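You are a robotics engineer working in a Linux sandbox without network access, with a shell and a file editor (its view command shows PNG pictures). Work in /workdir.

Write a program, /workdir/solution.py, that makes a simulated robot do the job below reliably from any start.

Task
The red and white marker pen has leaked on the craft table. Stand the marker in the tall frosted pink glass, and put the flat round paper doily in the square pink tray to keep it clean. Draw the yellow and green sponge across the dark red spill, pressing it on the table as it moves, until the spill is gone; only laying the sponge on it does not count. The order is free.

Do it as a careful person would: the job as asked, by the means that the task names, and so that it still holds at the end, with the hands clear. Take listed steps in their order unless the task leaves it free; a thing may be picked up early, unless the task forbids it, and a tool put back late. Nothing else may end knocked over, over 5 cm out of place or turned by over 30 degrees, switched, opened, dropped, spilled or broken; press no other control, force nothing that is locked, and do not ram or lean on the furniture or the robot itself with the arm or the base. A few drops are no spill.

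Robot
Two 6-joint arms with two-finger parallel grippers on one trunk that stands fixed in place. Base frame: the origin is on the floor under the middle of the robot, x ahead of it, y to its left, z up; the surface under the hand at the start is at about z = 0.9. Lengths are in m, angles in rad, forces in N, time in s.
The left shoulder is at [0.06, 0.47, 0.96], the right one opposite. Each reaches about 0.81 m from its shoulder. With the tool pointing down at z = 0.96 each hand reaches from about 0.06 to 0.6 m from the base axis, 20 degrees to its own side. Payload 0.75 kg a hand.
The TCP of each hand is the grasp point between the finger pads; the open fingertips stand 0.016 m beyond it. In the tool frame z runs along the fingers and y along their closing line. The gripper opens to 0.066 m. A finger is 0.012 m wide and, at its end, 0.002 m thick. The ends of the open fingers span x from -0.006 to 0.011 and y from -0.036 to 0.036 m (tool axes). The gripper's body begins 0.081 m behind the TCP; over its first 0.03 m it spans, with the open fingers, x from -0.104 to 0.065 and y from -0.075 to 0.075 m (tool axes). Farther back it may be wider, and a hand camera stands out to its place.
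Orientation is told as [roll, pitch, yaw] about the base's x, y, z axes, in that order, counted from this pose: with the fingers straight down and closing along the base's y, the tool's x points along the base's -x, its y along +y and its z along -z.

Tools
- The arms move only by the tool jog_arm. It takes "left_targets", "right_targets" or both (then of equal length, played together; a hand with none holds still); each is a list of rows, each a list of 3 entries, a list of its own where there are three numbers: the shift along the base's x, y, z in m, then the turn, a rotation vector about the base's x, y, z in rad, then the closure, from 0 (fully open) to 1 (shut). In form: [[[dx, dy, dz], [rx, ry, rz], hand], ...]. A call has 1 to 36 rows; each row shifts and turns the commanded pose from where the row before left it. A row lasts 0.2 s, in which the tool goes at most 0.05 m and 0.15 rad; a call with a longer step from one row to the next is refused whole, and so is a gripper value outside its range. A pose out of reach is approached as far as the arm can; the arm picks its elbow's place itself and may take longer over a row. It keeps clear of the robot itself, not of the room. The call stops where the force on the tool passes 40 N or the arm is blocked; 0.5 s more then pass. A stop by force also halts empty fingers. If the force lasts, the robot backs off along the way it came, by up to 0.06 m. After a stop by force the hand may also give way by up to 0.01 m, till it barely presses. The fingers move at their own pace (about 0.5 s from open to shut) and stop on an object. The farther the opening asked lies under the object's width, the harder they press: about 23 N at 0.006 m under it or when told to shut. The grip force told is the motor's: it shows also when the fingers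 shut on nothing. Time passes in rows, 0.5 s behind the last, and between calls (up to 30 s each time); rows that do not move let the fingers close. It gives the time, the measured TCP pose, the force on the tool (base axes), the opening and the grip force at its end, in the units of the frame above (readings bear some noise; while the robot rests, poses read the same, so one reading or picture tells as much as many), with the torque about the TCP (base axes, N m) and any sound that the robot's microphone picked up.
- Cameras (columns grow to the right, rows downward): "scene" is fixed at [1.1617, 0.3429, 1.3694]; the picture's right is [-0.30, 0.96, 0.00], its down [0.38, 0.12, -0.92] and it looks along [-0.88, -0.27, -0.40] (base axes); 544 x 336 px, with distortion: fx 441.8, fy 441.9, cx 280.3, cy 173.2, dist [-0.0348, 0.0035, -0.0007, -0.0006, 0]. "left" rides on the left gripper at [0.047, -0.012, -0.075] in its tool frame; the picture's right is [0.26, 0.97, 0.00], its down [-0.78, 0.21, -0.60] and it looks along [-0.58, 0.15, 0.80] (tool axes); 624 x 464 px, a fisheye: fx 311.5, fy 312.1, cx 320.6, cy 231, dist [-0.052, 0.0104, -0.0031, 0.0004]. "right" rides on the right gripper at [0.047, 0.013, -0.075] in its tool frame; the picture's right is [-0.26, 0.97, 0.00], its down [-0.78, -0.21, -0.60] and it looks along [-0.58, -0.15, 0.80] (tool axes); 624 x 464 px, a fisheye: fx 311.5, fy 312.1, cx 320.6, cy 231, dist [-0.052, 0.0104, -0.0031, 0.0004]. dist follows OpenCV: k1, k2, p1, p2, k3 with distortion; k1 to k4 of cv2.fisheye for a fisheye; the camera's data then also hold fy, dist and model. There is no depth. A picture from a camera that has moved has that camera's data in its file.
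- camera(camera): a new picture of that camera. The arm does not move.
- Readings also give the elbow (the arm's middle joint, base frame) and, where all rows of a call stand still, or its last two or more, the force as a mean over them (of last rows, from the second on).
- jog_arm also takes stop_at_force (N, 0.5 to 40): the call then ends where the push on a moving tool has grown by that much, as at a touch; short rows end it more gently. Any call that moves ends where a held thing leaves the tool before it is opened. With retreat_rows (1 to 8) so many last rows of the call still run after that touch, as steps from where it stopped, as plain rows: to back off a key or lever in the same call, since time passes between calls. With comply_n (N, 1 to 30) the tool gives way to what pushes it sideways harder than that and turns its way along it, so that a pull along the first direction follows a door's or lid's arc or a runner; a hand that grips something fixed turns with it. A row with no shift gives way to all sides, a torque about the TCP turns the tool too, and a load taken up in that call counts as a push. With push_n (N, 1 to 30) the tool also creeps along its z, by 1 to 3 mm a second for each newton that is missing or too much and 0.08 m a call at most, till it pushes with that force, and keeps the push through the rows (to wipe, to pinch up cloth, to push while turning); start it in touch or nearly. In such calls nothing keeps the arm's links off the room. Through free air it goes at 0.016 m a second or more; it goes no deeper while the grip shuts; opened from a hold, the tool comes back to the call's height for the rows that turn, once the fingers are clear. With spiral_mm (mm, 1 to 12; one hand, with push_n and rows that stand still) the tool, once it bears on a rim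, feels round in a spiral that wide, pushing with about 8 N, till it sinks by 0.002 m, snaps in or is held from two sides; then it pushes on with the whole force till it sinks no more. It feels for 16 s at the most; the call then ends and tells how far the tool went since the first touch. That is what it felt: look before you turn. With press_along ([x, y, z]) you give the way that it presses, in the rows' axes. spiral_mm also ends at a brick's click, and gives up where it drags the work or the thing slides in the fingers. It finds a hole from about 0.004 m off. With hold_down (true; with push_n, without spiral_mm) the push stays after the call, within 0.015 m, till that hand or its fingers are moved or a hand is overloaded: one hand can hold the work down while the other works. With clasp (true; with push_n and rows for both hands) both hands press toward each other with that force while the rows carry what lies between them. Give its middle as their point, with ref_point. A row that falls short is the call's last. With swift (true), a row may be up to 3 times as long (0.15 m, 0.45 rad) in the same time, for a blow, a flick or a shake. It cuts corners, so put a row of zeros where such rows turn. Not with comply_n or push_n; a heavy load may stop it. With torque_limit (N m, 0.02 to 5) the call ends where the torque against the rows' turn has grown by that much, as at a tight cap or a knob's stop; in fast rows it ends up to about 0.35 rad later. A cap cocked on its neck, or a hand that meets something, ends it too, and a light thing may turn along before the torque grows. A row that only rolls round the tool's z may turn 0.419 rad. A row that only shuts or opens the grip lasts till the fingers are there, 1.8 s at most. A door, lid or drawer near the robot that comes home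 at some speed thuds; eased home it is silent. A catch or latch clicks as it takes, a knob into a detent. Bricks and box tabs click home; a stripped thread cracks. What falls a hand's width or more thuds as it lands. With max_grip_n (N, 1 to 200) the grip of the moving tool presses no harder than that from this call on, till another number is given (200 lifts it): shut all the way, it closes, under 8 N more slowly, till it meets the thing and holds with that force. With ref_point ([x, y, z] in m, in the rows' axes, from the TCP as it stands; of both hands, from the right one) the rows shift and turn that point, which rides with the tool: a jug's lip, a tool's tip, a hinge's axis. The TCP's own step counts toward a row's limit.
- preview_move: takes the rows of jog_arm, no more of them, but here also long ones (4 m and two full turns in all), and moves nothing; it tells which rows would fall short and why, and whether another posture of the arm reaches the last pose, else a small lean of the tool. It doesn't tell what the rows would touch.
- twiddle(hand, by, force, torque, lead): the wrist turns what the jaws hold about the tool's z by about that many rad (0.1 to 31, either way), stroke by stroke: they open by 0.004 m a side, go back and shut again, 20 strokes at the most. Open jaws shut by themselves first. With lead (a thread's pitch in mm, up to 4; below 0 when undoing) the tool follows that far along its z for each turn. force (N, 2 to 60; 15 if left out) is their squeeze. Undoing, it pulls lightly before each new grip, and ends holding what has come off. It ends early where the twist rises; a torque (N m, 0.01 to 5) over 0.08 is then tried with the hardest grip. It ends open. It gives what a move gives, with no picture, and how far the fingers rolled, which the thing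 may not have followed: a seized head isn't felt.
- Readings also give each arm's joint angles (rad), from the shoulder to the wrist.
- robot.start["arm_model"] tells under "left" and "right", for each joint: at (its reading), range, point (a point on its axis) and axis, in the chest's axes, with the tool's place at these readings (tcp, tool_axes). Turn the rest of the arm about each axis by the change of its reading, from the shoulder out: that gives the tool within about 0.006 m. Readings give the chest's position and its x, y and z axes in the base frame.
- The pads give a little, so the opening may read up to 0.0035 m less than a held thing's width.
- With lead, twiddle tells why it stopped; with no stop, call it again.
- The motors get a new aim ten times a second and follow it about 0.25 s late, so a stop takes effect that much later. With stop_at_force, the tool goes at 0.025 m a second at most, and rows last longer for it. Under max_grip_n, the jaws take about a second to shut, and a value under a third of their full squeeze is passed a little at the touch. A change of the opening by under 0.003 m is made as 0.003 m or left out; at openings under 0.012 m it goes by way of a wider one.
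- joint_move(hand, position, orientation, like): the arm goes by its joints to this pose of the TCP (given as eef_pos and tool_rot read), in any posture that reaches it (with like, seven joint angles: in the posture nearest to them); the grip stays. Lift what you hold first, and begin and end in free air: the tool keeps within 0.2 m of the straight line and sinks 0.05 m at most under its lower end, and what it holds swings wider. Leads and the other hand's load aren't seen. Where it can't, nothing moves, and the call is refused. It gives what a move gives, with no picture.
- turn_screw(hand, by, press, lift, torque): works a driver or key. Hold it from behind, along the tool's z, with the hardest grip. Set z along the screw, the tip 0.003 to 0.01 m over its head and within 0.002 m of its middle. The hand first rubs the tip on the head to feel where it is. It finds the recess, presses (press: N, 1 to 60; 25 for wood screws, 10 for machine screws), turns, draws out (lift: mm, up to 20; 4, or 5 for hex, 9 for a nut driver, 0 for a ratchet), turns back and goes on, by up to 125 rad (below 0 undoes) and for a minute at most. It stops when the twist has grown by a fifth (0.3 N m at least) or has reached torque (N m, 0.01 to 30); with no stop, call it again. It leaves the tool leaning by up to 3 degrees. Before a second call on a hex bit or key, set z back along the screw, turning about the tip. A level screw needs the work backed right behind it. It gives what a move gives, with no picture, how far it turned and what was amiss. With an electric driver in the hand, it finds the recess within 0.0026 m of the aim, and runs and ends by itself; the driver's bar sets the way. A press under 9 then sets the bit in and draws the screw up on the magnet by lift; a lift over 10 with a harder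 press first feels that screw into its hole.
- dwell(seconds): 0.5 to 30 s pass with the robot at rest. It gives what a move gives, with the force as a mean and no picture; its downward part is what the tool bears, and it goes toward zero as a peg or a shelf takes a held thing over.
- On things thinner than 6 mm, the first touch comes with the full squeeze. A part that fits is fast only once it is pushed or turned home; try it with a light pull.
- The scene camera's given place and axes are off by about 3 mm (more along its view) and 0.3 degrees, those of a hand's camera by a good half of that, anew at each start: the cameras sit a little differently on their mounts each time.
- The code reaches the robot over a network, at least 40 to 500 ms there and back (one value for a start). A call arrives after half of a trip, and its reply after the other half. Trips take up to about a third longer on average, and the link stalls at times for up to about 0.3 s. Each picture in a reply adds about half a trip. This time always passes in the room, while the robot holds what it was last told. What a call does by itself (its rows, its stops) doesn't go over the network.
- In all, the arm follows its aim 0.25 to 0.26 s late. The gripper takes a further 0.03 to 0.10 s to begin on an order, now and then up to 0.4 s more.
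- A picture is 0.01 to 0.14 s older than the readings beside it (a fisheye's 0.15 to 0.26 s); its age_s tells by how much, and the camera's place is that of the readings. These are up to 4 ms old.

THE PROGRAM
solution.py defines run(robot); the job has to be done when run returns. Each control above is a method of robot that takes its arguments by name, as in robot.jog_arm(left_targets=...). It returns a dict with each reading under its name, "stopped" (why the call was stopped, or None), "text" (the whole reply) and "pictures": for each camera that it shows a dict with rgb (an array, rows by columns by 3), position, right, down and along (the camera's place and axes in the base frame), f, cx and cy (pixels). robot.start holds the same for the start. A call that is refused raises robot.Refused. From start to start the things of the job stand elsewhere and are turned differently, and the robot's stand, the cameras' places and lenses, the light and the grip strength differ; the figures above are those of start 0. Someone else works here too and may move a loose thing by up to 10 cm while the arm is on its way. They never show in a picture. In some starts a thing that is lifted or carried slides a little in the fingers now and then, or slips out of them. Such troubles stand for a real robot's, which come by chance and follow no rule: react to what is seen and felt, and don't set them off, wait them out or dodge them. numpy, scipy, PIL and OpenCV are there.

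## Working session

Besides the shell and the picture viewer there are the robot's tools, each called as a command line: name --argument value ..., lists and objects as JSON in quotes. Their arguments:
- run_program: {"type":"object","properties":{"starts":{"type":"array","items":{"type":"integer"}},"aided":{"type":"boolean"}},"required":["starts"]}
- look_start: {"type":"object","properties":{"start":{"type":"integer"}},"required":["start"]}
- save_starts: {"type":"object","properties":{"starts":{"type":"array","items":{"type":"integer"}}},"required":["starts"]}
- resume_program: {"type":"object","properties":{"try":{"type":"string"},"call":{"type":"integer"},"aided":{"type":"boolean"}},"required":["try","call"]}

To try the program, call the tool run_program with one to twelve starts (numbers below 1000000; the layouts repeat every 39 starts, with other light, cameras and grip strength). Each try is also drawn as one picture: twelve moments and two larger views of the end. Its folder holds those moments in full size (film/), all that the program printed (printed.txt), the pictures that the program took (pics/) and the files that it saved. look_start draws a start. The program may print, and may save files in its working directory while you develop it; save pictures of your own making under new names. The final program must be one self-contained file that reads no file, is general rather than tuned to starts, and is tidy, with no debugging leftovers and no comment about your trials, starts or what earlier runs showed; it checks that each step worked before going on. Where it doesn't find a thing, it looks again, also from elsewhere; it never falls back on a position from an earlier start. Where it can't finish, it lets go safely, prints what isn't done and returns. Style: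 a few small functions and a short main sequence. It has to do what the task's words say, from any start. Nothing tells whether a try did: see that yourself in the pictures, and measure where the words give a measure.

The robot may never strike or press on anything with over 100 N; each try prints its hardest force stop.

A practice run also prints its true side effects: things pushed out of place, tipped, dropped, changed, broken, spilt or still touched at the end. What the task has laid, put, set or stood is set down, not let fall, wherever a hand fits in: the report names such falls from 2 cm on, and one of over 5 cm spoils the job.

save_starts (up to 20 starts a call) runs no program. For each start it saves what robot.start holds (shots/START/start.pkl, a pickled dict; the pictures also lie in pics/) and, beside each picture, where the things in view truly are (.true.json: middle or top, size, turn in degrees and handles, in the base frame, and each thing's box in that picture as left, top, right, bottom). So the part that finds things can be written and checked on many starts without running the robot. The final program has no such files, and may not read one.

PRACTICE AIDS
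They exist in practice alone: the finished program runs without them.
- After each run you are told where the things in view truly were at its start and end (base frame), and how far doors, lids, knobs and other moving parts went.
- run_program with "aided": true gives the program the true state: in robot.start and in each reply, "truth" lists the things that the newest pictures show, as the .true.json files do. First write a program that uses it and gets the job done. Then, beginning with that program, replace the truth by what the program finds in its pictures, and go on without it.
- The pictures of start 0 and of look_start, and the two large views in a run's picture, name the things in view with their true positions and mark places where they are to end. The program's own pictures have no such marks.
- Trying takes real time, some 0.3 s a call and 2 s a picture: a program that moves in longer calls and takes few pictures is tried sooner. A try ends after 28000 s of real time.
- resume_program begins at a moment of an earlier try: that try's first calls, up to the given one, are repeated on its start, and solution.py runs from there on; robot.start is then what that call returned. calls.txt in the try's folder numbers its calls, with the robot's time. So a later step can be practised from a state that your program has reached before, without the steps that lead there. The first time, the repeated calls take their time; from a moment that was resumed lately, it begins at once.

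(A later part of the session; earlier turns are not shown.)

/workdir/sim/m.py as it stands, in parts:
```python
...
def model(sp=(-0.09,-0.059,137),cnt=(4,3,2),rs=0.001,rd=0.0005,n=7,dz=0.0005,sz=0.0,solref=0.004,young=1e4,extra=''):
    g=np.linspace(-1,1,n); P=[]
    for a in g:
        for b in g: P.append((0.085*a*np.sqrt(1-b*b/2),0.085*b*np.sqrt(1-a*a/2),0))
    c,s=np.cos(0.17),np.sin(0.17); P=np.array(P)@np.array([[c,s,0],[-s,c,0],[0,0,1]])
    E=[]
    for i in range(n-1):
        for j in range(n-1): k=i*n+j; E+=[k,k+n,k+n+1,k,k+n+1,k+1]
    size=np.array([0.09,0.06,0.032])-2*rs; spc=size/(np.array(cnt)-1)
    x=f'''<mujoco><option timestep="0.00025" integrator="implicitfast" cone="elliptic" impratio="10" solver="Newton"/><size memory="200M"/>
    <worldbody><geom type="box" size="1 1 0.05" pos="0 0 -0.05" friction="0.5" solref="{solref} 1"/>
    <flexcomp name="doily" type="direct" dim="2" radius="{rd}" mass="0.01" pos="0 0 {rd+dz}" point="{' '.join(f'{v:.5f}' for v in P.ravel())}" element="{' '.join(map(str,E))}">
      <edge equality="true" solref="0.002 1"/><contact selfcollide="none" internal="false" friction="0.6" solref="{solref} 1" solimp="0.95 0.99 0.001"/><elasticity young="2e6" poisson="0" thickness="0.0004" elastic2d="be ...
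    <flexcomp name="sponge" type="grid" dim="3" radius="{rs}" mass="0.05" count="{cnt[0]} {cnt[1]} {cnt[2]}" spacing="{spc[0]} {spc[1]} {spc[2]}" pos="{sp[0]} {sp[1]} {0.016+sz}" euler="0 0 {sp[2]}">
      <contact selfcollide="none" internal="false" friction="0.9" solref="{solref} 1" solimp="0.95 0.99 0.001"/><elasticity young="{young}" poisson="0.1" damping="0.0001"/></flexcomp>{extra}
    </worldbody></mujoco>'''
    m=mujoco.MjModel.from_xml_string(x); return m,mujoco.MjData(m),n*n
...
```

run_program --starts '[34,38]' --aided true

```text
start 34: the program ran to its end; ended at 73 s after 60 calls; force stops 0; side effects: none; picture: runs/028_start34/film.png
truly, at the start (base frame, m): marker pen middle [0.394, -0.342, 0.909], turned 31.0 degrees; pink tumbler top [0.485, -0.51, 0.909], turned -46.0 degrees; flat paper doily middle [0.43, 0.0, 0.9], its own corners [[0.479, 0.069, 0.9], [0.361, 0.049, 0.9], [0.381, -0.07, 0.902], [0.5, -0.049, 0.9]], 100% lying open; doily tray middle [0.54, 0.19, 0.911], turned -92.0 degrees; sponge middle [0.34, -0.059, 0.916]; frosted glass middle [0.485, -0.51, 0.958], turned -46.0 degrees; hanging ribbon middle [0.632, -0.507, 0.921], its own corners [[0.53, -0.442, 0.9], [0.554, -0.412, 0.9], [0.582, -0.547, 0.9], [0.545, -0.538, 0.9]], 54% lying open
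truly, at the end (base frame, m): marker pen middle [0.394, -0.342, 0.909], turned 31.0 degrees; pink tumbler top [0.485, -0.51, 0.909], turned -46.0 degrees; flat paper doily middle [0.424, -0.005, 0.9], its own corners [[0.473, 0.064, 0.9], [0.354, 0.044, 0.9], [0.375, -0.074, 0.901], [0.493, -0.054, 0.9]], 100% lying open; doily tray middle [0.54, 0.19, 0.911], turned -92.0 degrees; sponge middle [0.333, -0.064, 0.916]
start sp [ 0.34  -0.059  0.916] 137 do [0.43 0.   0.9 ] 0.903 gap -0.011
[ 0.5903  0.3408 -0.7317] [-0.6784 -0.7347  0.    ] [ 0.3781 -0.0596  0.9   ]
down 0.01 sp [ 0.341 -0.059  0.916] 137 do [0.43 0.   0.9 ] 0.903 gap -0.011 r [ 0.375 -0.062  0.941] F [1.6, 3.7, 7.9] w 0.0072
   up sp [ 0.34  -0.059  0.916] 138 do [0.43 0.   0.9 ] 0.903 gap -0.011
down 0.016 sp [ 0.34  -0.06   0.916] 138 do [0.43 0.   0.9 ] 0.903 gap -0.010 r [ 0.375 -0.061  0.935] F [3.2, 1.6, 9.2] w 0.0072
   up sp [ 0.34  -0.06   0.916] 138 do [0.43 0.   0.9 ] 0.903 gap -0.010
down 0.021 sp [ 0.34  -0.06   0.915] 138 do [0.43 0.   0.9 ] 0.903 gap -0.010 r [ 0.375 -0.061  0.931] F [-2.4, -2.9, 11.6] w 0.0068
   up sp [ 0.338 -0.063  0.916] 138 do [ 0.429 -0.004  0.9  ] 0.903 gap -0.010
down 0.025 sp [ 0.339 -0.062  0.915] 137 do [ 0.429 -0.004  0.9  ] 0.902 gap -0.011 r [ 0.376 -0.061  0.928] F [2.3, 1.1, 15.9] w 0.0068
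   up sp [ 0.333 -0.064  0.916] 138 do [ 0.424 -0.005  0.9  ] 0.903 gap -0.010
end sp [ 0.333 -0.064  0.916] 138 do [ 0.424 -0.005  0.9  ] 0.903 gap -0.010

start 38: the program ran to its end; ended at 73 s after 60 calls; force stops 0; side effects: none; picture: runs/028_start38/film.png
truly, at the start (base frame, m): marker pen middle [0.433, -0.238, 0.909], turned 143.0 degrees; pink tumbler top [0.546, -0.304, 0.909], turned -143.0 degrees; flat paper doily middle [0.43, 0.05, 0.9], its own corners [[0.479, 0.119, 0.9], [0.361, 0.099, 0.9], [0.381, -0.02, 0.901], [0.5, 0.001, 0.9]], 100% lying open; doily tray middle [0.492, 0.306, 0.911], turned -129.0 degrees; sponge middle [0.323, -0.006, 0.916]; frosted glass middle [0.546, -0.304, 0.958], turned -143.0 degrees
truly, at the end (base frame, m): marker pen middle [0.433, -0.238, 0.909], turned 143.0 degrees; pink tumbler top [0.546, -0.304, 0.909], turned -143.0 degrees; flat paper doily middle [0.423, 0.046, 0.9], its own corners [[0.469, 0.117, 0.9], [0.352, 0.093, 0.9], [0.376, -0.025, 0.901], [0.494, 0.0, 0.9]], 100% lying open; doily tray middle [0.492, 0.306, 0.911], turned -129.0 degrees; sponge middle [0.318, -0.013, 0.916]; frosted glass middle [0.546, -0.304, 0.958], turned -143.0 degrees
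start sp [ 0.323 -0.006  0.916] 21 do [0.43 0.05 0.9 ] 0.903 gap -0.010
[ 0.6584  0.1764 -0.7317] [-0.9399 -0.3414  0.    ] [0.3526 0.0281 0.9   ]
down 0.01 sp [ 0.324 -0.006  0.916] 21 do [0.43 0.05 0.9 ] 0.902 gap -0.011 r [0.349 0.027 0.939] F [2.1, 9.9, 7.9] w 0.0078
   up sp [ 0.323 -0.007  0.916] 20 do [0.43 0.05 0.9 ] 0.903 gap -0.010
down 0.016 sp [ 0.323 -0.006  0.916] 21 do [0.43 0.05 0.9 ] 0.903 gap -0.010 r [0.349 0.027 0.936] F [-4.3, -15.1, 4.4] w 0.0078
   up sp [ 0.323 -0.007  0.916] 21 do [0.43 0.05 0.9 ] 0.903 gap -0.010
down 0.021 sp [ 0.323 -0.006  0.915] 21 do [0.43 0.05 0.9 ] 0.902 gap -0.010 r [0.349 0.027 0.93 ] F [-2.7, -12.0, 8.5] w 0.0078
   up sp [ 0.321 -0.009  0.916] 21 do [0.427 0.047 0.9  ] 0.903 gap -0.011
down 0.025 sp [ 0.321 -0.009  0.915] 21 do [0.427 0.047 0.9  ] 0.902 gap -0.011 r [0.349 0.027 0.927] F [-1.1, -10.5, 10.5] w 0.0078
   up sp [ 0.318 -0.013  0.916] 22 do [0.423 0.046 0.9  ] 0.903 gap -0.010
end sp [ 0.318 -0.013  0.916] 22 do [0.423 0.046 0.9  ] 0.903 gap -0.010
```

```bash
cd /workdir/sim && sed -i 's/solimp="0.95 0.99 0.001"/solimp="{imp} {imp} 0.001"/g; s/extra='"''"')/extra='"''"',imp=0.99,mu=0.9)/; s/friction="0.9"/friction="{mu}"/' m.py && cat > a.py <<'E'
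from m import *
from multiprocessing import Pool
def f(a):
    cnt,rs,dz,imp,n=a; out=[]
    for sp in ((-0.09,-0.059,137),(-0.107,-0.056,21),(-0.099,-0.077,72),(-0.043,-0.088,93)):
        m,d,nd=model(sp,cnt,rs,rd=0.0003,dz=dz,solref=0.004,n=n,imp=imp,mu=1.2); m.dof_damping[:]=0.02; mujoco.mj_step(m,d,600); V=d.flexvert_xpos
        out.append(f"{V[:nd,2].max():.4f}/{np.abs(d.qvel).max():.2f}")
    return a,out
if __name__=='__main__':
    for r in Pool(2).imap(f,list(itertools.product(((5,4,3),(6,4,3)),(0.0002,0.001),(0.001,0.002,0.003),(0.999,),(7,11)))): print(*r,flush=True)
E
timeout 570 python3 a.py 2>&1 | grep -v "^$" | tail -30
```

```text
((5, 4, 3), 0.0002, 0.001, 0.999, 7) ['0.0003/0.08', '0.0003/0.08', '0.0003/0.07', '0.0003/0.05']
((5, 4, 3), 0.0002, 0.001, 0.999, 11) ['0.0012/0.06', '0.0003/0.06', '0.0164/0.03', '0.0003/0.04']
((5, 4, 3), 0.0002, 0.002, 0.999, 7) ['0.0003/0.14', '0.0132/0.12', '0.0003/0.06', '0.0236/0.21']
((5, 4, 3), 0.0002, 0.002, 0.999, 11) ['0.0156/0.13', '0.0004/0.08', '0.0080/0.06', '0.0015/0.38']
((5, 4, 3), 0.0002, 0.003, 0.999, 7) ['0.0003/0.18', '0.0323/0.49', '0.0333/0.71', '0.0003/0.29']
((5, 4, 3), 0.0002, 0.003, 0.999, 11) ['0.0206/0.16', '0.0233/0.55', '0.0159/0.13', '0.0372/0.19']
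((5, 4, 3), 0.001, 0.001, 0.999, 7) ['0.0003/0.09', '0.0003/0.01', '0.0003/0.05', '0.0003/0.04']
((5, 4, 3), 0.001, 0.001, 0.999, 11) ['0.0003/0.09', '0.0003/0.04', '0.0003/0.04', '0.0003/0.05']
((5, 4, 3), 0.001, 0.002, 0.999, 7) ['0.0003/0.06', '0.0097/0.40', '0.0003/0.04', '0.0106/0.68']
((5, 4, 3), 0.001, 0.002, 0.999, 11) ['0.0052/0.17', '0.0041/0.12', '0.0003/0.06', '0.0003/0.09']
((5, 4, 3), 0.001, 0.003, 0.999, 7) ['0.0003/0.23', '0.0010/0.24', '0.0003/0.15', '0.0003/0.21']
((5, 4, 3), 0.001, 0.003, 0.999, 11) ['0.0195/0.20', '0.0143/0.08', '0.0031/0.14', '0.0141/0.41']
((6, 4, 3), 0.0002, 0.001, 0.999, 7) ['0.0217/0.30', '0.0003/0.08', '0.0003/0.07', '0.0134/0.36']
((6, 4, 3), 0.0002, 0.001, 0.999, 11) ['0.0003/0.06', '0.0003/0.03', '0.0173/0.05', '0.0003/0.32']
((6, 4, 3), 0.0002, 0.002, 0.999, 7) ['0.0276/0.17', '0.0047/0.15', '0.0003/0.05', '0.0230/0.48']
((6, 4, 3), 0.0002, 0.002, 0.999, 11) ['0.0242/0.19', '0.0061/0.11', '0.0081/0.05', '0.0003/0.12']
((6, 4, 3), 0.0002, 0.003, 0.999, 7) ['0.0224/0.17', '0.0187/0.29', '0.0237/0.52', '0.0518/0.52']
((6, 4, 3), 0.0002, 0.003, 0.999, 11) ['0.0205/0.16', '0.0133/0.29', '0.0124/0.07', '0.0187/0.30']
((6, 4, 3), 0.001, 0.001, 0.999, 7) ['0.0003/0.17', '0.0003/0.01', '0.0003/0.05', '0.0003/0.05']
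((6, 4, 3), 0.001, 0.001, 0.999, 11) ['0.0003/0.05', '0.0003/0.02', '0.0003/0.04', '0.0003/0.03']
((6, 4, 3), 0.001, 0.002, 0.999, 7) ['0.0266/0.14', '0.0135/0.27', '0.0003/0.02', '0.0246/0.35']
((6, 4, 3), 0.001, 0.002, 0.999, 11) ['0.0003/0.10', '0.0003/0.09', '0.0010/0.10', '0.0003/0.10']
((6, 4, 3), 0.001, 0.003, 0.999, 7) ['0.0225/0.35', '0.0003/0.23', '0.0339/0.40', '0.0498/0.79']
((6, 4, 3), 0.001, 0.003, 0.999, 11) ['0.0236/0.42', '0.0136/0.08', '0.0047/0.06', '0.0120/0.35']
```

```bash
cd /workdir && ls && wc -l src/*.py && cat src/a_core.py
```

```text
ba.py
ba2.py
ba3.py
ba4.py
baT_0.pkl
baT_1.pkl
baT_12.pkl
baT_22.pkl
ba_0.pkl
ba_1.pkl
ba_12.pkl
ba_22.pkl
col.pkl
dev.py
ed.py
emb.py
ev.py
fitbox.py
kin.py
lay.py
lg.sh
mk.sh
mock.py
off.py
ov.py
pen.py
pics
pk.py
pv.py
rg.sh
runs
shots
sim
solution.py
sq.sh
src
src_v1
src_v2
src_v3
start0
t.py
tilt.py
x1.py
xlib.py
  293 src/a_core.py
  158 src/b_find.py
  191 src/c_plan.py
  341 src/d_steps.py
  135 src/e_doily.py
   34 src/x_e1.py
   31 src/x_e2.py
   48 src/x_e3.py
   33 src/x_e4.py
    9 src/x_e5.py
    9 src/x_e6.py
   18 src/x_e7.py
   30 src/x_e8.py
   15 src/x_e9.py
   12 src/x_lib.py
   30 src/x_main.py
    9 src/x_survey.py
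   12 src/y_emb.py
   55 src/z_log.py
 1463 total
"""Stand the marker in the glass, wipe up the spill, and lay the doily in the tray."""
import itertools
from collections import namedtuple

import cv2
import numpy as np
from scipy import ndimage
from scipy.optimize import least_squares, minimize
from scipy.spatial.transform import Rotation

TABLE, PLATFORM = 0.9, 0.833  # heights of the table and of the board that bears the arms
UP = np.array([0.0, 0.0, 1.0])
SIDES = {"left": 1, "right": -1}
UPPER_ARM, FOREARM, HAND, ELBOW_BEND = 0.3058, 0.3, 0.2, 0.196
LOWEST, HIGHEST = np.array([(-2.9, 2.9), (-1.2, 1.15), (0.75, 2.8), (-2.8, 2.8), (0.25, 2.1), (-2.95, 2.95)]).T  # joints
FULL_OPENING, FINGERTIP = 0.066, 0.016


class Failed(Exception):
    """A step did not work; the text says why."""


# ---------------------------------------------------------------- geometry

def turn(x, y, z):
    return Rotation.from_rotvec([x, y, z]).as_matrix()


def toward(angle):
    return np.array([np.cos(angle), np.sin(angle), 0.0])


def bearing(vector):
    return np.arctan2(vector[1], vector[0])


def at_height(point, z):
    return np.array([point[0], point[1], z])


def attitude(heading, lean=0.0, roll=0.0):
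    """Tool axes: fingers down, leaning their tips to the heading, rolled about themselves."""
    return turn(0, 0, heading) @ turn(0, np.pi - lean, 0) @ turn(0, 0, roll)


def shoulder(side):
    return np.array([0.06, 0.47 * SIDES[side], 0.96])


def forward(side, q):
    """Position and axes of the tool at these joint angles."""
    upper = Rotation.from_euler("ZY", [q[0], q[1] + ELBOW_BEND]).as_matrix()
    fore = Rotation.from_euler("ZY", [q[0], q[1] + q[2]]).as_matrix()
    axes = fore @ Rotation.from_euler("ZYZ", q[3:]).as_matrix()
    return shoulder(side) + UPPER_ARM * upper[:, 2] + FOREARM * fore[:, 2] + HAND * axes[:, 2], axes


def inverse(side, position, axes, least_bend=0.0):
    """Joint angles that bring the tool to this pose, or as near as it gets with the elbow bent that much."""
    wrist = position - HAND * axes[:, 2] - shoulder(side)
    cosine = (wrist @ wrist - UPPER_ARM ** 2 - FOREARM ** 2) / (2 * UPPER_ARM * FOREARM)
    elbow = max(np.arccos(np.clip(cosine, -1, 1)), least_bend)
    lift = (np.arctan2(np.hypot(*wrist[:2]), wrist[2])
            - np.arctan2(FOREARM * np.sin(elbow), UPPER_ARM + FOREARM * np.cos(elbow)))
    fore = Rotation.from_euler("ZY", [bearing(wrist), lift + elbow]).as_matrix()
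    hand = Rotation.from_matrix(fore.T @ axes).as_euler("ZYZ")
    return np.r_[bearing(wrist), lift - ELBOW_BEND, elbow + ELBOW_BEND, hand]


def ease(side, position, axes):
    """How far this pose keeps from the arm's limits, in rad; below zero it is out of reach."""
    q = inverse(side, position, axes)
    return min(*(q - LOWEST), *(HIGHEST - q))


# ---------------------------------------------------------------- arms and cameras

class Arm:
    """One arm, moved in true coordinates once its errors are known."""

    def __init__(self, robot, side):
        self.robot, self.side, self.reading = robot, side, robot.start
        self.errors = np.zeros(12)  # six joint zeros, then the camera's shift and turn on its mount
        self.opening, self.parked = FULL_OPENING, False
        self.held, self.source = None, None  # the name of the thing in the hand, and the pose it was taken at
        self.load = []  # balls (x, y, z, radius) in the tool's axes that fill that thing

    def joints(self):
        axes = Rotation.from_euler("xyz", self.reading[self.side + "_tool_rot"]).as_matrix() @ attitude(0)
        return inverse(self.side, np.array(self.reading[self.side + "_eef_pos"]), axes)

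    def pose(self):
        return forward(self.side, self.joints() + self.errors[:6])

    def width(self):
        return self.reading[self.side + "_grip_width"]

    def holding(self):
        return self.width() > self.opening + 0.0006

    def play(self, rows):
        self.parked = False
        for first in range(0, len(rows), 36):
            targets = [[shift.tolist(), spin.tolist(), 1 - self.opening / FULL_OPENING]
                       for shift, spin in rows[first:first + 36]]
            self.reading = self.robot.jog_arm(**{self.side + "_targets": targets})
            if self.reading["stopped"]:
                raise Failed(f"the {self.side} arm stopped: {self.reading['stopped']}")

    def move(self, position, axes=None, step=0.04):
        """Go straight to a pose, turning the hand the way that its joints allow."""
        axes = self.pose()[1] if axes is None else axes
        first, last = self.joints(), inverse(self.side, np.array(position), axes, 0.55) - self.errors[:6]
        last = np.clip(last, LOWEST - 0.05, HIGHEST + 0.05)
        shift = forward(self.side, last)[0] - forward(self.side, first)[0]
        for count in itertools.count(int(np.linalg.norm(shift) / step) + 1):
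            way = Rotation.from_matrix([forward(self.side, q)[1] for q in np.linspace(first, last, count + 1)])
            spins = way[1:] * way[:-1].inv()
            if spins.magnitude().max() < 0.13:
                break
        self.play([(shift / count, spin) for spin in spins.as_rotvec()])

    def settle(self, position, axes=None, within=0.003, step=0.02):
        """Move, then correct what the soft joints have left over, unless the hand has come to bear on something."""
        axes = self.pose()[1] if axes is None else axes
        for _ in range(5):
            self.move(position, axes, step)
            if np.linalg.norm(self.pose()[0] - position) < within or self.reading[self.side + "_contact_force"][2] > 17:
                break

    def shift(self, by, step=0.02):
        self.move(self.pose()[0] + by, step=step)

    def rest(self, rows=2):
        self.play([(np.zeros(3), np.zeros(3))] * rows)

    def open(self, opening=FULL_OPENING):
        self.opening = opening
        self.rest(4)

    def take(self, name, points, radius):
        """Close the fingers on a thing, which balls of this radius round these points fill."""
        self.open(0)
        if not self.holding():
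            raise Failed(f"the fingers missed the {name}")
        self.held, self.source = name, self.pose()
        self.load = [(*point, radius) for point in (np.array(points) - self.source[0]) @ self.source[1]]

    def press(self, position, axes):
        """Bear on the table with the fingers shut."""
        self.open(0)
        self.settle(position + 0.006 * UP, axes)
        self.shift(-0.017 * UP, step=0.005)

    def park(self):
        if not self.parked:
            self.move(at_height(self.pose()[0], max(self.pose()[0][2], 1.12)))
            self.move((0.28, 0.45 * SIDES[self.side], 1.2), attitude(0))
            self.parked = True

    def look(self):
        self.rest()
        return View(self, self.robot.camera(camera=self.side)["pictures"][self.side])


class View:
    """A picture of a hand's camera, placed by the arm's present calibration."""

    def __init__(self, arm, picture):
        self.arm, self.rgb, self.joints = arm, np.ascontiguousarray(picture["rgb"]), arm.joints()
        self.focal, self.middle = np.array([picture["f"], picture["fy"]]), np.array([picture["cx"], picture["cy"]])
        self.distortion = np.array(picture["dist"], float)
        position, axes = forward(arm.side, self.joints)
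        told = np.array([picture["right"], picture["down"], picture["along"]]).T
        self.mount = axes.T @ (picture["position"] - position), Rotation.from_matrix(axes.T @ told).as_matrix()
        self.free, self.colours = self.unhidden(), None

    def pose(self, errors=None):
        errors = self.arm.errors if errors is None else errors
        position, axes = forward(self.arm.side, self.joints + errors[:6])
        return position + axes @ (self.mount[0] + errors[6:9]), axes @ turn(*errors[9:]) @ self.mount[1]

    def pixels(self, points, errors=None):
        place, axes = self.pose(errors)
        local = (np.asarray(points) - place) @ axes
        radius = np.hypot(local[..., 0], local[..., 1]) + 1e-9
        angle = np.minimum(np.arctan2(radius, local[..., 2]), 1.5)
        bent = angle * np.polyval([*self.distortion[::-1], 1], angle ** 2)
        return local[..., :2] * (bent / radius)[..., None] * self.focal + self.middle

    def unhidden(self):
        """The part of the picture that lies within the lens and is covered neither by a finger nor by the load."""
        position, axes = forward(self.arm.side, self.joints + self.arm.errors[:6])
        free = np.zeros(self.rgb.shape[:2], np.uint8)
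        cv2.circle(free, tuple(self.middle.astype(int).tolist()), int(self.focal[0]), 1, -1)
        for sign in (-1, 1):
            corners = np.array([(x, sign * (self.arm.width() / 2 + y), z)
                                for z, xs, ys in ((0.019, (-0.008, 0.013), (-0.002, 0.005)),
                                                  (-0.04, (-0.012, 0.022), (-0.003, 0.034)),
                                                  (-0.08, (-0.012, 0.022), (-0.003, 0.06)))
                                for x in xs for y in ys])
            for a, b, c in itertools.combinations(corners, 3):
                rim = np.concatenate([np.linspace(p, q, 6) for p, q in ((a, b), (b, c), (c, a))])
                cv2.fillPoly(free, [self.pixels(position + rim @ axes.T).astype(np.int32)], 0)
        free |= cv2.erode((self.rgb[..., 0] > 160).astype(np.uint8), np.ones((7, 7)))  # the fingers are dark
        for *middle, radius in self.arm.load:
            size = self.focal[0] * radius / np.linalg.norm(middle - self.mount[0])
            cv2.circle(free, tuple(self.pixels(position + axes @ middle).astype(int).tolist()), int(size), 0, -1)
        return free

    def sample(self, image, points):
        """The image's values where these points (rows by columns by 3) show in it."""
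        where = self.pixels(points).astype(np.float32)
        return cv2.remap(image, where[..., 0], where[..., 1], cv2.INTER_LINEAR)


def grid(low, high, pitch, z=TABLE):
    x, y = np.meshgrid(np.arange(low[0], high[0], pitch), np.arange(low[1], high[1], pitch), indexing="ij")
    return np.dstack([x, y, np.full_like(x, z)])


# ---------------------------------------------------------------- calibration

def landmarks(view):
    """Marks on the table top: their places, descriptors and rays in the camera's axes."""
    points = grid((0.2, -0.75), (0.85, 0.75), 0.0013)
    place, axes = view.pose()
    grey = cv2.cvtColor(view.sample(view.rgb, points), cv2.COLOR_RGB2GRAY)
    near = np.sum((points - place) ** 2, axis=2) < place[2] - TABLE
    usable = cv2.erode((view.sample(view.free, points) & (grey > 70) & near).astype(np.uint8), np.ones((15, 15)))
    sift = cv2.SIFT_create(contrastThreshold=0.008, edgeThreshold=12)
    upright = {mark.pt: cv2.KeyPoint(*mark.pt, mark.size, 0, mark.response, mark.octave)
               for mark in sift.detect(grey, usable) if mark.size < 25}
    marks, descriptors = sift.compute(grey, list(upright.values()))
    spots = points[0, 0] + 0.0013 * np.array([(mark.pt[1], mark.pt[0], 0) for mark in marks]).reshape(-1, 3)
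    return spots[:, :2], descriptors, (spots - place) @ axes


def shared_rays(one, other):
    """Pairs of rays to marks that both pictures show."""
    if min(len(one[0]), len(other[0])) < 10:
        return np.zeros((0, 2, 3))
    allowed = np.linalg.norm(one[0][:, None] - other[0], axis=2) < 0.1
    matches = cv2.BFMatcher().knnMatch(one[1], other[1], 2, allowed.astype(np.uint8))
    pairs = np.array([(m[0].queryIdx, m[0].trainIdx) for m in matches
                      if len(m) == 2 and m[0].distance < min(0.8 * m[1].distance, 330)])
    if len(pairs) >= 10:
        fits = cv2.findHomography(one[0][pairs[:, 0]], other[0][pairs[:, 1]], cv2.RANSAC, 0.002)[1]
        pairs = pairs[fits[:, 0] > 0] if fits is not None else []
    if len(pairs) < 10:
        return np.zeros((0, 2, 3))
    pairs = pairs[::len(pairs) // 40 + 1]
    return np.stack([one[2][pairs[:, 0]], other[2][pairs[:, 1]]], axis=1)


def calibrate(arms, views):
    """Fit the arms' errors so that all pictures agree on the table; returns the misfit in pixels."""
    marks = [landmarks(view) for view in views]
    shared = {(i, j): shared_rays(marks[i], marks[j]) for i, j in itertools.combinations(range(len(views)), 2)}
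    rays = np.concatenate(list(shared.values()))
    owners = np.repeat(list(shared), [len(pairs) for pairs in shared.values()], axis=0)
    spread = np.tile([0.014, 0.006, 0.006, 0.04, 0.04, 0.04, *[0.0012] * 3, *[0.003] * 3], len(arms))
    if len(rays) < 100:
        return np.inf

    def misfit(errors):
        poses = [view.pose(errors.reshape(-1, 12)[arms.index(view.arm)]) for view in views]
        places, axes = (np.array(part)[owners] for part in zip(*poses))
        sight = np.einsum("nkij,nkj->nki", axes, rays)
        sight *= ((TABLE - places[..., 2]) / sight[..., 2])[..., None]
        blur = np.linalg.norm(sight, axis=2) ** 1.5 / np.sqrt(places[..., 2] - TABLE) / views[0].focal[0]
        return (np.diff(places + sight, axis=1)[:, 0, :2] / np.hypot(*blur.T)[:, None]).ravel()

    errors, weights = np.zeros(len(spread)), 1.0
    for tolerance in (20, 5, 2, 1, 1):
        weights = 0.3 / np.hypot(1, misfit(errors) / tolerance)
        errors = least_squares(lambda e: np.r_[weights * misfit(e), e / spread], errors, x_scale=spread).x
    for arm, own in zip(arms, errors.reshape(-1, 12)):
        arm.errors = own
    return np.median(np.abs(misfit(errors)))


def survey(arm, lower=0.0):
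    """Pictures of this arm's half of the table, from postures that show up its errors."""
    sign, views = SIDES[arm.side], []
    for x, y, z, heading, lean in ((0.25, 0.40, 1.20, 0.0, 0.0), (0.43, 0.42, 1.17, 0.0, 0.2),
                                   (0.40, 0.33, 1.15, -1.7, -0.3), (0.40, 0.17, 1.13, -0.3, 0.25),
                                   (0.27, 0.10, 1.14, 0.0, 0.0), (0.37, 0.04, 1.10, -1.2, 0.35),
                                   (0.36, 0.17, 1.17, 1.2, -0.5), (0.33, 0.28, 1.19, 1.5, -1.1)):
        arm.move((x, sign * y, z - lower), attitude(sign * heading, lean))
        views.append(arm.look())
    arm.park()
    return views
```

```bash
cd /workdir && cat src/b_find.py src/c_plan.py
```

```text
# ---------------------------------------------------------------- finding things

def ramp(value, low, high):
    return np.clip((value - low) / (high - low), 0, 1)


def colours(rgb):
    """How much each pixel belongs to each kind of surface, from 0 to 1."""
    smooth = cv2.GaussianBlur(rgb.astype(np.float32), (0, 0), 0.8) + 5
    red, yellow = np.log(smooth[..., 0] / smooth[..., 1]), np.log(smooth[..., 1] / smooth[..., 2])
    tint, lit = yellow - red, ramp(smooth[..., 0], 80, 120)
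    wood = ramp(tint, 0.05, 0.17) * ramp(red, -0.15, -0.05) * lit
    neutral = ramp(red, 0.32, 0.2) * ramp(red, -0.15, -0.05) * lit
    inky = ramp(yellow - 0.5 * red, -0.14, -0.06)
    return {"wood": wood,
            "green": ramp(red, -0.05, -0.25) * ramp(yellow, 0.08, 0.2),
            "red": ramp(red, 0.3, 0.55) * (1 - inky),
            "rosy": ramp(red, 0.18, 0.33) * ramp(tint, 0.05, -0.03),
            "ink": ramp(red, 0.3, 0.42) * inky * ramp(smooth[..., 1], 150, 120),
            "pink": ramp(red, 0.08, 0.2) * ramp(tint, 0.05, -0.03) * lit,
            "white": ramp(np.log(np.abs(red) + 0.05), -0.6, -3) * lit,
            "pale": neutral * ramp(tint, 0.17, 0.05),
            "frosted": neutral * ramp(tint / np.median(np.r_[tint[wood > 0.9], 0.25]), 0.8, 0.25)}


def evidence(views, kind, points):
    """Whether the pictures show that kind of surface at these points: 1 yes, -1 no, 0 not seen."""
    total, weights = 0.0, 0.02
    for view in views:
        if view.colours is None:
            view.colours = colours(view.rgb)
        sight = view.pose()[0] - points
        steep = np.clip(sight[..., 2] / np.linalg.norm(sight, axis=2), 0, 1)
        weight = view.sample(view.free, points) * steep ** 3
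        total, weights = total + weight * (2 * view.sample(view.colours[kind], points) - 1), weights + weight
    return total / weights


def line(start, end, count=8):
    return np.linspace(start, end, count)


def ring(radius, count=24):
    return radius * np.array([toward(a)[:2] for a in np.linspace(0, 2 * np.pi, count, endpoint=False)])


def box(half_length, half_width):
    """Points on the straight sides of a rectangle."""
    half = np.concatenate([line((-0.7 * half_length, half_width), (0.7 * half_length, half_width), 6),
                           line((half_length, -0.7 * half_width), (half_length, 0.7 * half_width), 6)])
    return np.concatenate([half, -half])


# What each thing looks like: (kind of surface, height over the table, weight, points in its own axes).
LOOKS = {
    "marker": [("red", 0.009, 1.5, line((0.03, 0), (0.064, 0))), ("pale", 0.009, 1, line((-0.05, 0), (0.018, 0))),
               ("red", 0.009, 0.3, line((-0.064, 0), (-0.061, 0), 2)),
               ("wood", 0.009, -1, box(0.065, 0.006)), ("wood", 0.009, 1.5, box(0.071, 0.012))],
    "sponge": [("green", 0.029, 1, box(0.042, 0.027)), ("green", 0.029, 0.5, box(0.025, 0.012)),
               ("green", 0.029, -1, box(0.048, 0.033))],
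    "tray": [("pink", 0.021, 1, box(0.096, 0.096)), ("wood", 0.021, -0.5, box(0.096, 0.096)),
             ("pink", 0.021, -1, box(0.104, 0.104)), ("wood", 0.004, -0.5, box(0.05, 0.05))],
    "doily": [("pale", 0, 1, ring(0.077, 36)), ("pale", 0, 0.5, ring(0.045)), ("wood", 0, 1.5, ring(0.087, 36))],
    "glass": [("frosted", z, sign * weight, ring(radius - sign * 0.002)) for sign in (1, -1)
              for z, radius, weight in ((0.003, 0.02, 1), (0.06, 0.023, 1), (0.115, 0.026, 3))],
    "laid doily": [("white", 0.004, 1, ring(0.03)), ("white", 0.004, 1, ring(0.075, 36)),
                   ("white", 0.004, -2, ring(0.087, 36))],
    "standing marker": [("rosy", 0.138, 1, ring(0.004))],
}
SIZES = {"marker": (0.068, 0.009, 0.018, 0.005), "sponge": (0.045, 0.03, 0.032, 0.005),
         "tray": (0.1, 0.1, 0.022, 0.015), "doily": (0.085, 0.085, 0.001, 0.085),
         "glass": (0.026, 0.026, 0.115, 0.026), "standing marker": (0.015, 0.015, 0.142, 0.015)}
DOILY_RADIUS = SIZES["doily"][0]
SYMMETRY = {"marker": 2 * np.pi, "sponge": np.pi, "tray": np.pi / 2}
WORKSPACE = np.array([0.2, -0.62]), np.array([0.66, 0.56])


class Thing:
    """A thing's pose on the table; fit is the share of its looks that was found there."""

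    def __init__(self, name, place, yaw=0.0, fit=1.0):
        self.name, self.place, self.yaw, self.fit = name, at_height(place, TABLE), yaw, fit

    def local(self, points):
        return (np.asarray(points) - self.place) @ turn(0, 0, self.yaw)

    def gap(self, points):
        """The distance of points from this thing, taken as an upright box with round corners."""
        half_length, half_width, height, corner = SIZES[self.name]
        local = self.local(points)
        beyond = np.abs(local[..., :2]) - (half_length - corner, half_width - corner)
        aside = np.linalg.norm(np.maximum(beyond, 0), axis=-1) + np.minimum(beyond.max(axis=-1), 0) - corner
        above = local[..., 2] - height
        return np.where(above > 0, np.hypot(np.maximum(aside, 0), above), aside)

    def footprint(self):
        points = grid(self.place - 0.14, self.place + 0.14, 0.005).reshape(-1, 3)
        return points[self.gap(points) < 0]

    def is_near(self, other, distance, angle):
        return np.linalg.norm(self.place - other.place) < distance and abs(self.yaw - other.yaw) < angle


def match(name, views, low, high, covers=(), yaw=0.0, any_yaw=True):
    """The pose in this area, turned as little as may be from this yaw, at which a thing's looks best fit."""
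    pitch, corner, layers = 0.002, np.array(low[:2]) - 0.14, {}
    for kind, z in {part[:2] for part in LOOKS[name]}:
        points = grid(corner, np.array(high[:2]) + 0.14, pitch, TABLE + z)
        layers[kind, z] = evidence(views, kind, points)
        for cover in covers:
            layers[kind, z][cover.gap(points) < 0.004] = 0
    parts = [(cv2.GaussianBlur(layers[kind, z], (0, 0), 1), weight, points) for kind, z, weight, points in LOOKS[name]]

    def scores(spots, yaw):
        total = 0
        for layer, weight, points in parts:
            where = (spots[:, None] + points @ turn(0, 0, yaw)[:2, :2].T - corner) / pitch
            total += weight * ndimage.map_coordinates(layer, where.T, order=1).mean(axis=0)
        return total / sum(abs(weight) for _, weight, _ in parts)

    sweep = SYMMETRY.get(name, 0) * any_yaw
    spots = grid(low, np.array(high) + 0.001, 0.005)[..., :2].reshape(-1, 2)
    yaws = yaw + np.arange(-sweep / 2, sweep / 2 + 0.01, 0.13)
    for step, yaw_step in ((0.0015, 0.03), (0.0004, 0.008), (0, 0)):
        fits = np.array([scores(spots, yaw) for yaw in yaws])
        which, where = np.unravel_index(fits.argmax(), fits.shape)
        spot, yaw = spots[where], yaws[which]
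        spots = spot + step * np.mgrid[-4:5, -4:5].reshape(2, -1).T
        yaws = yaw + yaw_step * np.arange(-4, 5) * (name in SYMMETRY)
    return Thing(name, spot, yaw, fits.max())


def ink_spots(views, low, high, covers):
    """The points of the table top in this area that are stained."""
    points = grid(low, high, 0.002)
    stained = evidence(views, "ink", points) > 0
    for cover in covers:
        stained &= cover.gap(points) > 0.015
    labels, count = ndimage.label(ndimage.binary_opening(stained))
    return sorted((points[labels == label] for label in range(1, count + 1)), key=len, reverse=True)


def clutter(views, low, high, known):
    """The points in this area that are not bare table, leaving out the known things."""
    points = grid(low, high, 0.005)
    taken = ndimage.binary_opening(evidence(views, "wood", points) < -0.3)
    for thing in known:
        taken &= thing.gap(points) > 0.02
    return points[taken]


def near_edge(views, y):
    """The x at which the table begins."""
    points = grid((0.17, y - 0.25), (0.38, y + 0.25), 0.001)
    wood = ndimage.gaussian_filter1d(evidence(views, "wood", points).mean(axis=1), 2, order=1, mode="nearest")
    return points[wood.argmax(), 0, 0]


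# ---------------------------------------------------------------- getting about

SURE = {"marker": 0.5, "sponge": 0.5, "tray": 0.45, "doily": 0.3, "glass": 0.19}
COVERS = {"doily": ("tray", "sponge"), "glass": ("tray",)}

# A pose for the hand, the offset that it comes from, and how well it suits.
Option = namedtuple("Option", "position axes offset liking")


def bulk(arm, position, axes, load=()):
    """Balls (middles, radii) that fill the hand, its load and the forearm at this pose; the fingers come first."""
    hand = [(0.002, sign * (arm.width() / 2 + y), z, radius) for y, z, radius in
            ((0.002, 0.01, 0.008), (0.012, -0.025, 0.016), (0.02, -0.06, 0.024)) for sign in (-1, 1)]
    hand += [(0, -0.055, -0.096, 0.022), (0, 0.055, -0.096, 0.022), (0.042, 0, -0.096, 0.028), (-0.08, 0, -0.1, 0.028),
             (-0.03, 0, -0.105, 0.032), (0, 0, -0.15, 0.045), (0, 0, -HAND, 0.045), *load]
    hand, q = np.array(hand), inverse(arm.side, position, axes)
    elbow = shoulder(arm.side) + UPPER_ARM * turn(0, 0, q[0]) @ turn(0, q[1] + ELBOW_BEND, 0) @ UP
    forearm = np.linspace(position - HAND * axes[:, 2], elbow, 5)
    return np.concatenate([position + hand[:, :3] @ axes.T, forearm]), np.r_[hand[:, 3], [0.04] * 5]


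def carried(position, axes, thing, goal):
    """Where a hand that grips the thing at this pose is when the thing has come to the goal."""
    spin = turn(0, 0, goal.yaw - thing.yaw)
    return goal.place + spin @ (position - thing.place), spin @ axes


class Table:
    """The two arms, and what they have seen on the table."""

    def __init__(self, robot):
        self.left, self.right = self.arms = [Arm(robot, side) for side in SIDES]
        self.things, self.homes = {}, {}  # where the things are, and where they were when first touched
        self.edge = self.spill = self.clutter = None

    def survey(self, lower=0.0):
        for arm in self.arms:
            arm.park()
        return [view for arm in self.arms if not arm.held for view in survey(arm, lower)]

    def study(self):
        """Calibrate the arms and find everything."""
        views = self.survey()
        if calibrate(self.arms, views) > 1:
            views += self.survey(0.02)
            if calibrate(self.arms, views) > 1:
                raise Failed("the arms could not be calibrated")
        for name in ("marker", "sponge", "tray", "glass", "doily"):
            self.things[name] = match(name, views, *WORKSPACE, self.covers(name))
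        self.edge = near_edge(views, self.things["doily"].place[1])
        self.clutter = clutter(views, (self.edge + 0.015, -0.75), (0.8, 0.75), self.others())
        spots = ink_spots(views, (self.edge + 0.02, -0.5), (0.65, 0.5), self.others("glass", "doily"))
        if not spots:
            raise Failed("the spill was not found")
        self.spill = spots[0]

    def nearer_arm(self, point):
        return self.left if point[1] > 0 else self.right

    def other_arm(self, arm):
        return self.left if arm is self.right else self.right

    def covers(self, name):
        return [self.things[other] for other in COVERS.get(name, ())]

    def others(self, *names):
        return [thing for name, thing in self.things.items() if name not in names]

    def room(self, arm, poses, ignored=None, load=()):
        """The least gap that the arm leaves to the table and the things on it at these poses."""
        middles, radii = (np.array(part) for part in zip(*(bulk(arm, *pose, load) for pose in poses)))
        gaps = [np.min(thing.gap(middles) - radii) for thing in self.others("doily", arm.held, ignored)]
        ground = np.where(middles[..., 0] + radii > self.edge, TABLE, PLATFORM)
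        return min(*gaps, np.min((middles[..., 2] - radii - ground)[:, 6:]))

    def travel(self, arm, position, axes, lowest=1.08):
        """With the other arm out of the way, go up, across as low as there is room for, and down to a pose."""
        self.other_arm(arm).park()
        start, first = arm.pose()
        turns = np.linspace(inverse(arm.side, start, first), inverse(arm.side, position, axes), 15)
        for z in np.arange(lowest, 1.25, 0.02):
            ends = [at_height(end, max(end[2], z)) for end in (start, position)]
            way = [(spot, forward(arm.side, q)[1]) for spot, q in zip(np.linspace(*ends, 15), turns)]
            if self.room(arm, way, load=arm.load) > 0.025:
                break
        if ends[0][2] > start[2] + 0.005:
            arm.move(ends[0] + 0.015 * UP, first)
        arm.move(ends[1], axes)
        if ends[1][2] > position[2]:
            arm.move(position, axes)

    def looks(self, arm, point):
        """Pictures that show this point past the fingers, each from another side."""
        radial = bearing(point - shoulder(arm.side))
        for aside, least in ((0.0, -0.2), (0.8, 0.1), (-0.8, 0.1)):
            for lean, distance in itertools.product(np.arange(least, 0.8, 0.1), (0.3, 0.27, 0.33)):
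                axes = attitude(radial + aside, lean)
                position = point - axes @ (0.047 - 0.2 * distance, 0, distance - 0.075)
                if ease(arm.side, position, axes) > 0.1 and position[2] > 1.08:
                    self.travel(arm, position, axes)
                    yield arm.look()
                    break

    def refit(self, name, views, reach):
        """The best fit for the thing in these pictures, within that reach of its last place."""
        last = self.things[name]
        thing = match(name, views, last.place - reach, last.place + reach, self.covers(name), last.yaw, reach > 0)
        dev("fit", thing, len(views), reach)
        return thing

    def find(self, arm, name, least=1):
        """Look for the thing where it was, from several sides if need be, and then on the whole table."""
        for again in (False, True):
            if again:
                self.things[name] = match(name, self.survey(), *WORKSPACE, self.covers(name), self.things[name].yaw)
            views = []
            for view in self.looks(arm, self.things[name].place + UP * SIZES[name][2] / 2):
                views.append(view)
                if len(views) >= least and (thing := self.refit(name, views, 0.13)).fit > SURE[name]:
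                    self.things[name] = thing
                    return thing
        raise Failed(f"the {name} was not found")

    def rate(self, arm, options, ignored=None):
        """The worth of the option that suits, is easy to reach and leaves room on the way in; and that option."""
        def worth(position, axes, offset, liking):
            slack = min(ease(arm.side, position, axes), ease(arm.side, position + offset, axes))
            way = [(position + step, axes) for step in (0 * offset, offset / 2, offset, offset + 0.05 * UP)]
            room = self.room(arm, way, ignored) if slack > 0 else 0
            return liking + min(slack, 0.25) + 20 * min(room, 0.025) if room > 0.004 else -np.inf

        return max([(-np.inf, None)] + [(worth(*option), option) for option in options], key=lambda entry: entry[0])

    def best(self, arm, options, ignored=None):
        worth, option = self.rate(arm, options, ignored)
        if not option:
            raise Failed(f"the {arm.side} hand has no way to get there")
        dev("best", round(worth, 2), option.position, option.axes[:, 2].round(2))
        return option

    def free_place(self, name, suits):
        """The nearest place for this thing that suits and lies on bare table."""
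        thing = self.things[name]
        for distance, angle in itertools.product(np.arange(0.02, 0.3, 0.015), np.arange(16) * np.pi / 8):
            goal = Thing(name, thing.place + distance * toward(angle), thing.yaw)
            if (goal.place[0] > self.edge + SIZES[name][0] and goal.gap(self.clutter).min() > 0.005
                    and all(other.gap(goal.footprint()).min() > 0.02 for other in self.others(name, "doily"))
                    and suits(goal)):
                return goal
        raise Failed(f"there is no free place for the {name}")

    def approach(self, arm, name, options):
        """Stop short of the best of the thing's options, following it if it has been moved; returns that pose."""
        false_alarm = np.inf  # the fit of a close look that seemed poor though the thing had not been moved
        for _ in range(4):
            thing = self.things[name]
            position, axes, offset, _ = self.best(arm, options(thing), name)
            self.travel(arm, position + offset, axes)
            views = [arm.look()]
            here, around = self.refit(name, views, 0), self.refit(name, views, 0.05)
            if here.fit > min(max(around.fit - 0.03, SURE[name] / 2), 0.8 * false_alarm):
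                if name in ("glass", "sponge") and here.fit > SURE[name]:
                    self.things[name] = here
                return carried(position, axes, thing, self.things[name])
            false_alarm = here.fit if self.find(arm, name).is_near(thing, 0.008, 0.1) else np.inf
        raise Failed(f"the {name} was not where it had been seen")

    def let_go(self, arm, opening=FULL_OPENING):
        """Open the fingers, and note where the thing they held has got to."""
        if arm.held:
            (start, first), (position, axes), thing = arm.source, arm.pose(), self.things[arm.held]
            spin = axes @ first.T
            turned = bearing(thing.local(thing.place + spin @ toward(thing.yaw)))
            self.things[arm.held] = Thing(arm.held, position + spin @ (thing.place - start), thing.yaw + turned)
        arm.held, arm.load = None, []
        arm.open(opening)

    def clear_hands(self):
        """Put back whatever a hand still holds, and take the arms away."""
        for arm in self.arms:
            if arm.held and arm.holding():
                self.travel(arm, arm.source[0] + 0.03 * UP, arm.source[1], lowest=0.96)
                arm.settle(*arm.source, within=0.005, step=0.01)
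            if not arm.parked:
                self.let_go(arm, min(arm.width() + 0.025, FULL_OPENING))
                if arm.pose()[0][2] < 1.06:
                    arm.shift(-0.06 * arm.pose()[1][:, 2])
                arm.open()
                arm.park()
```

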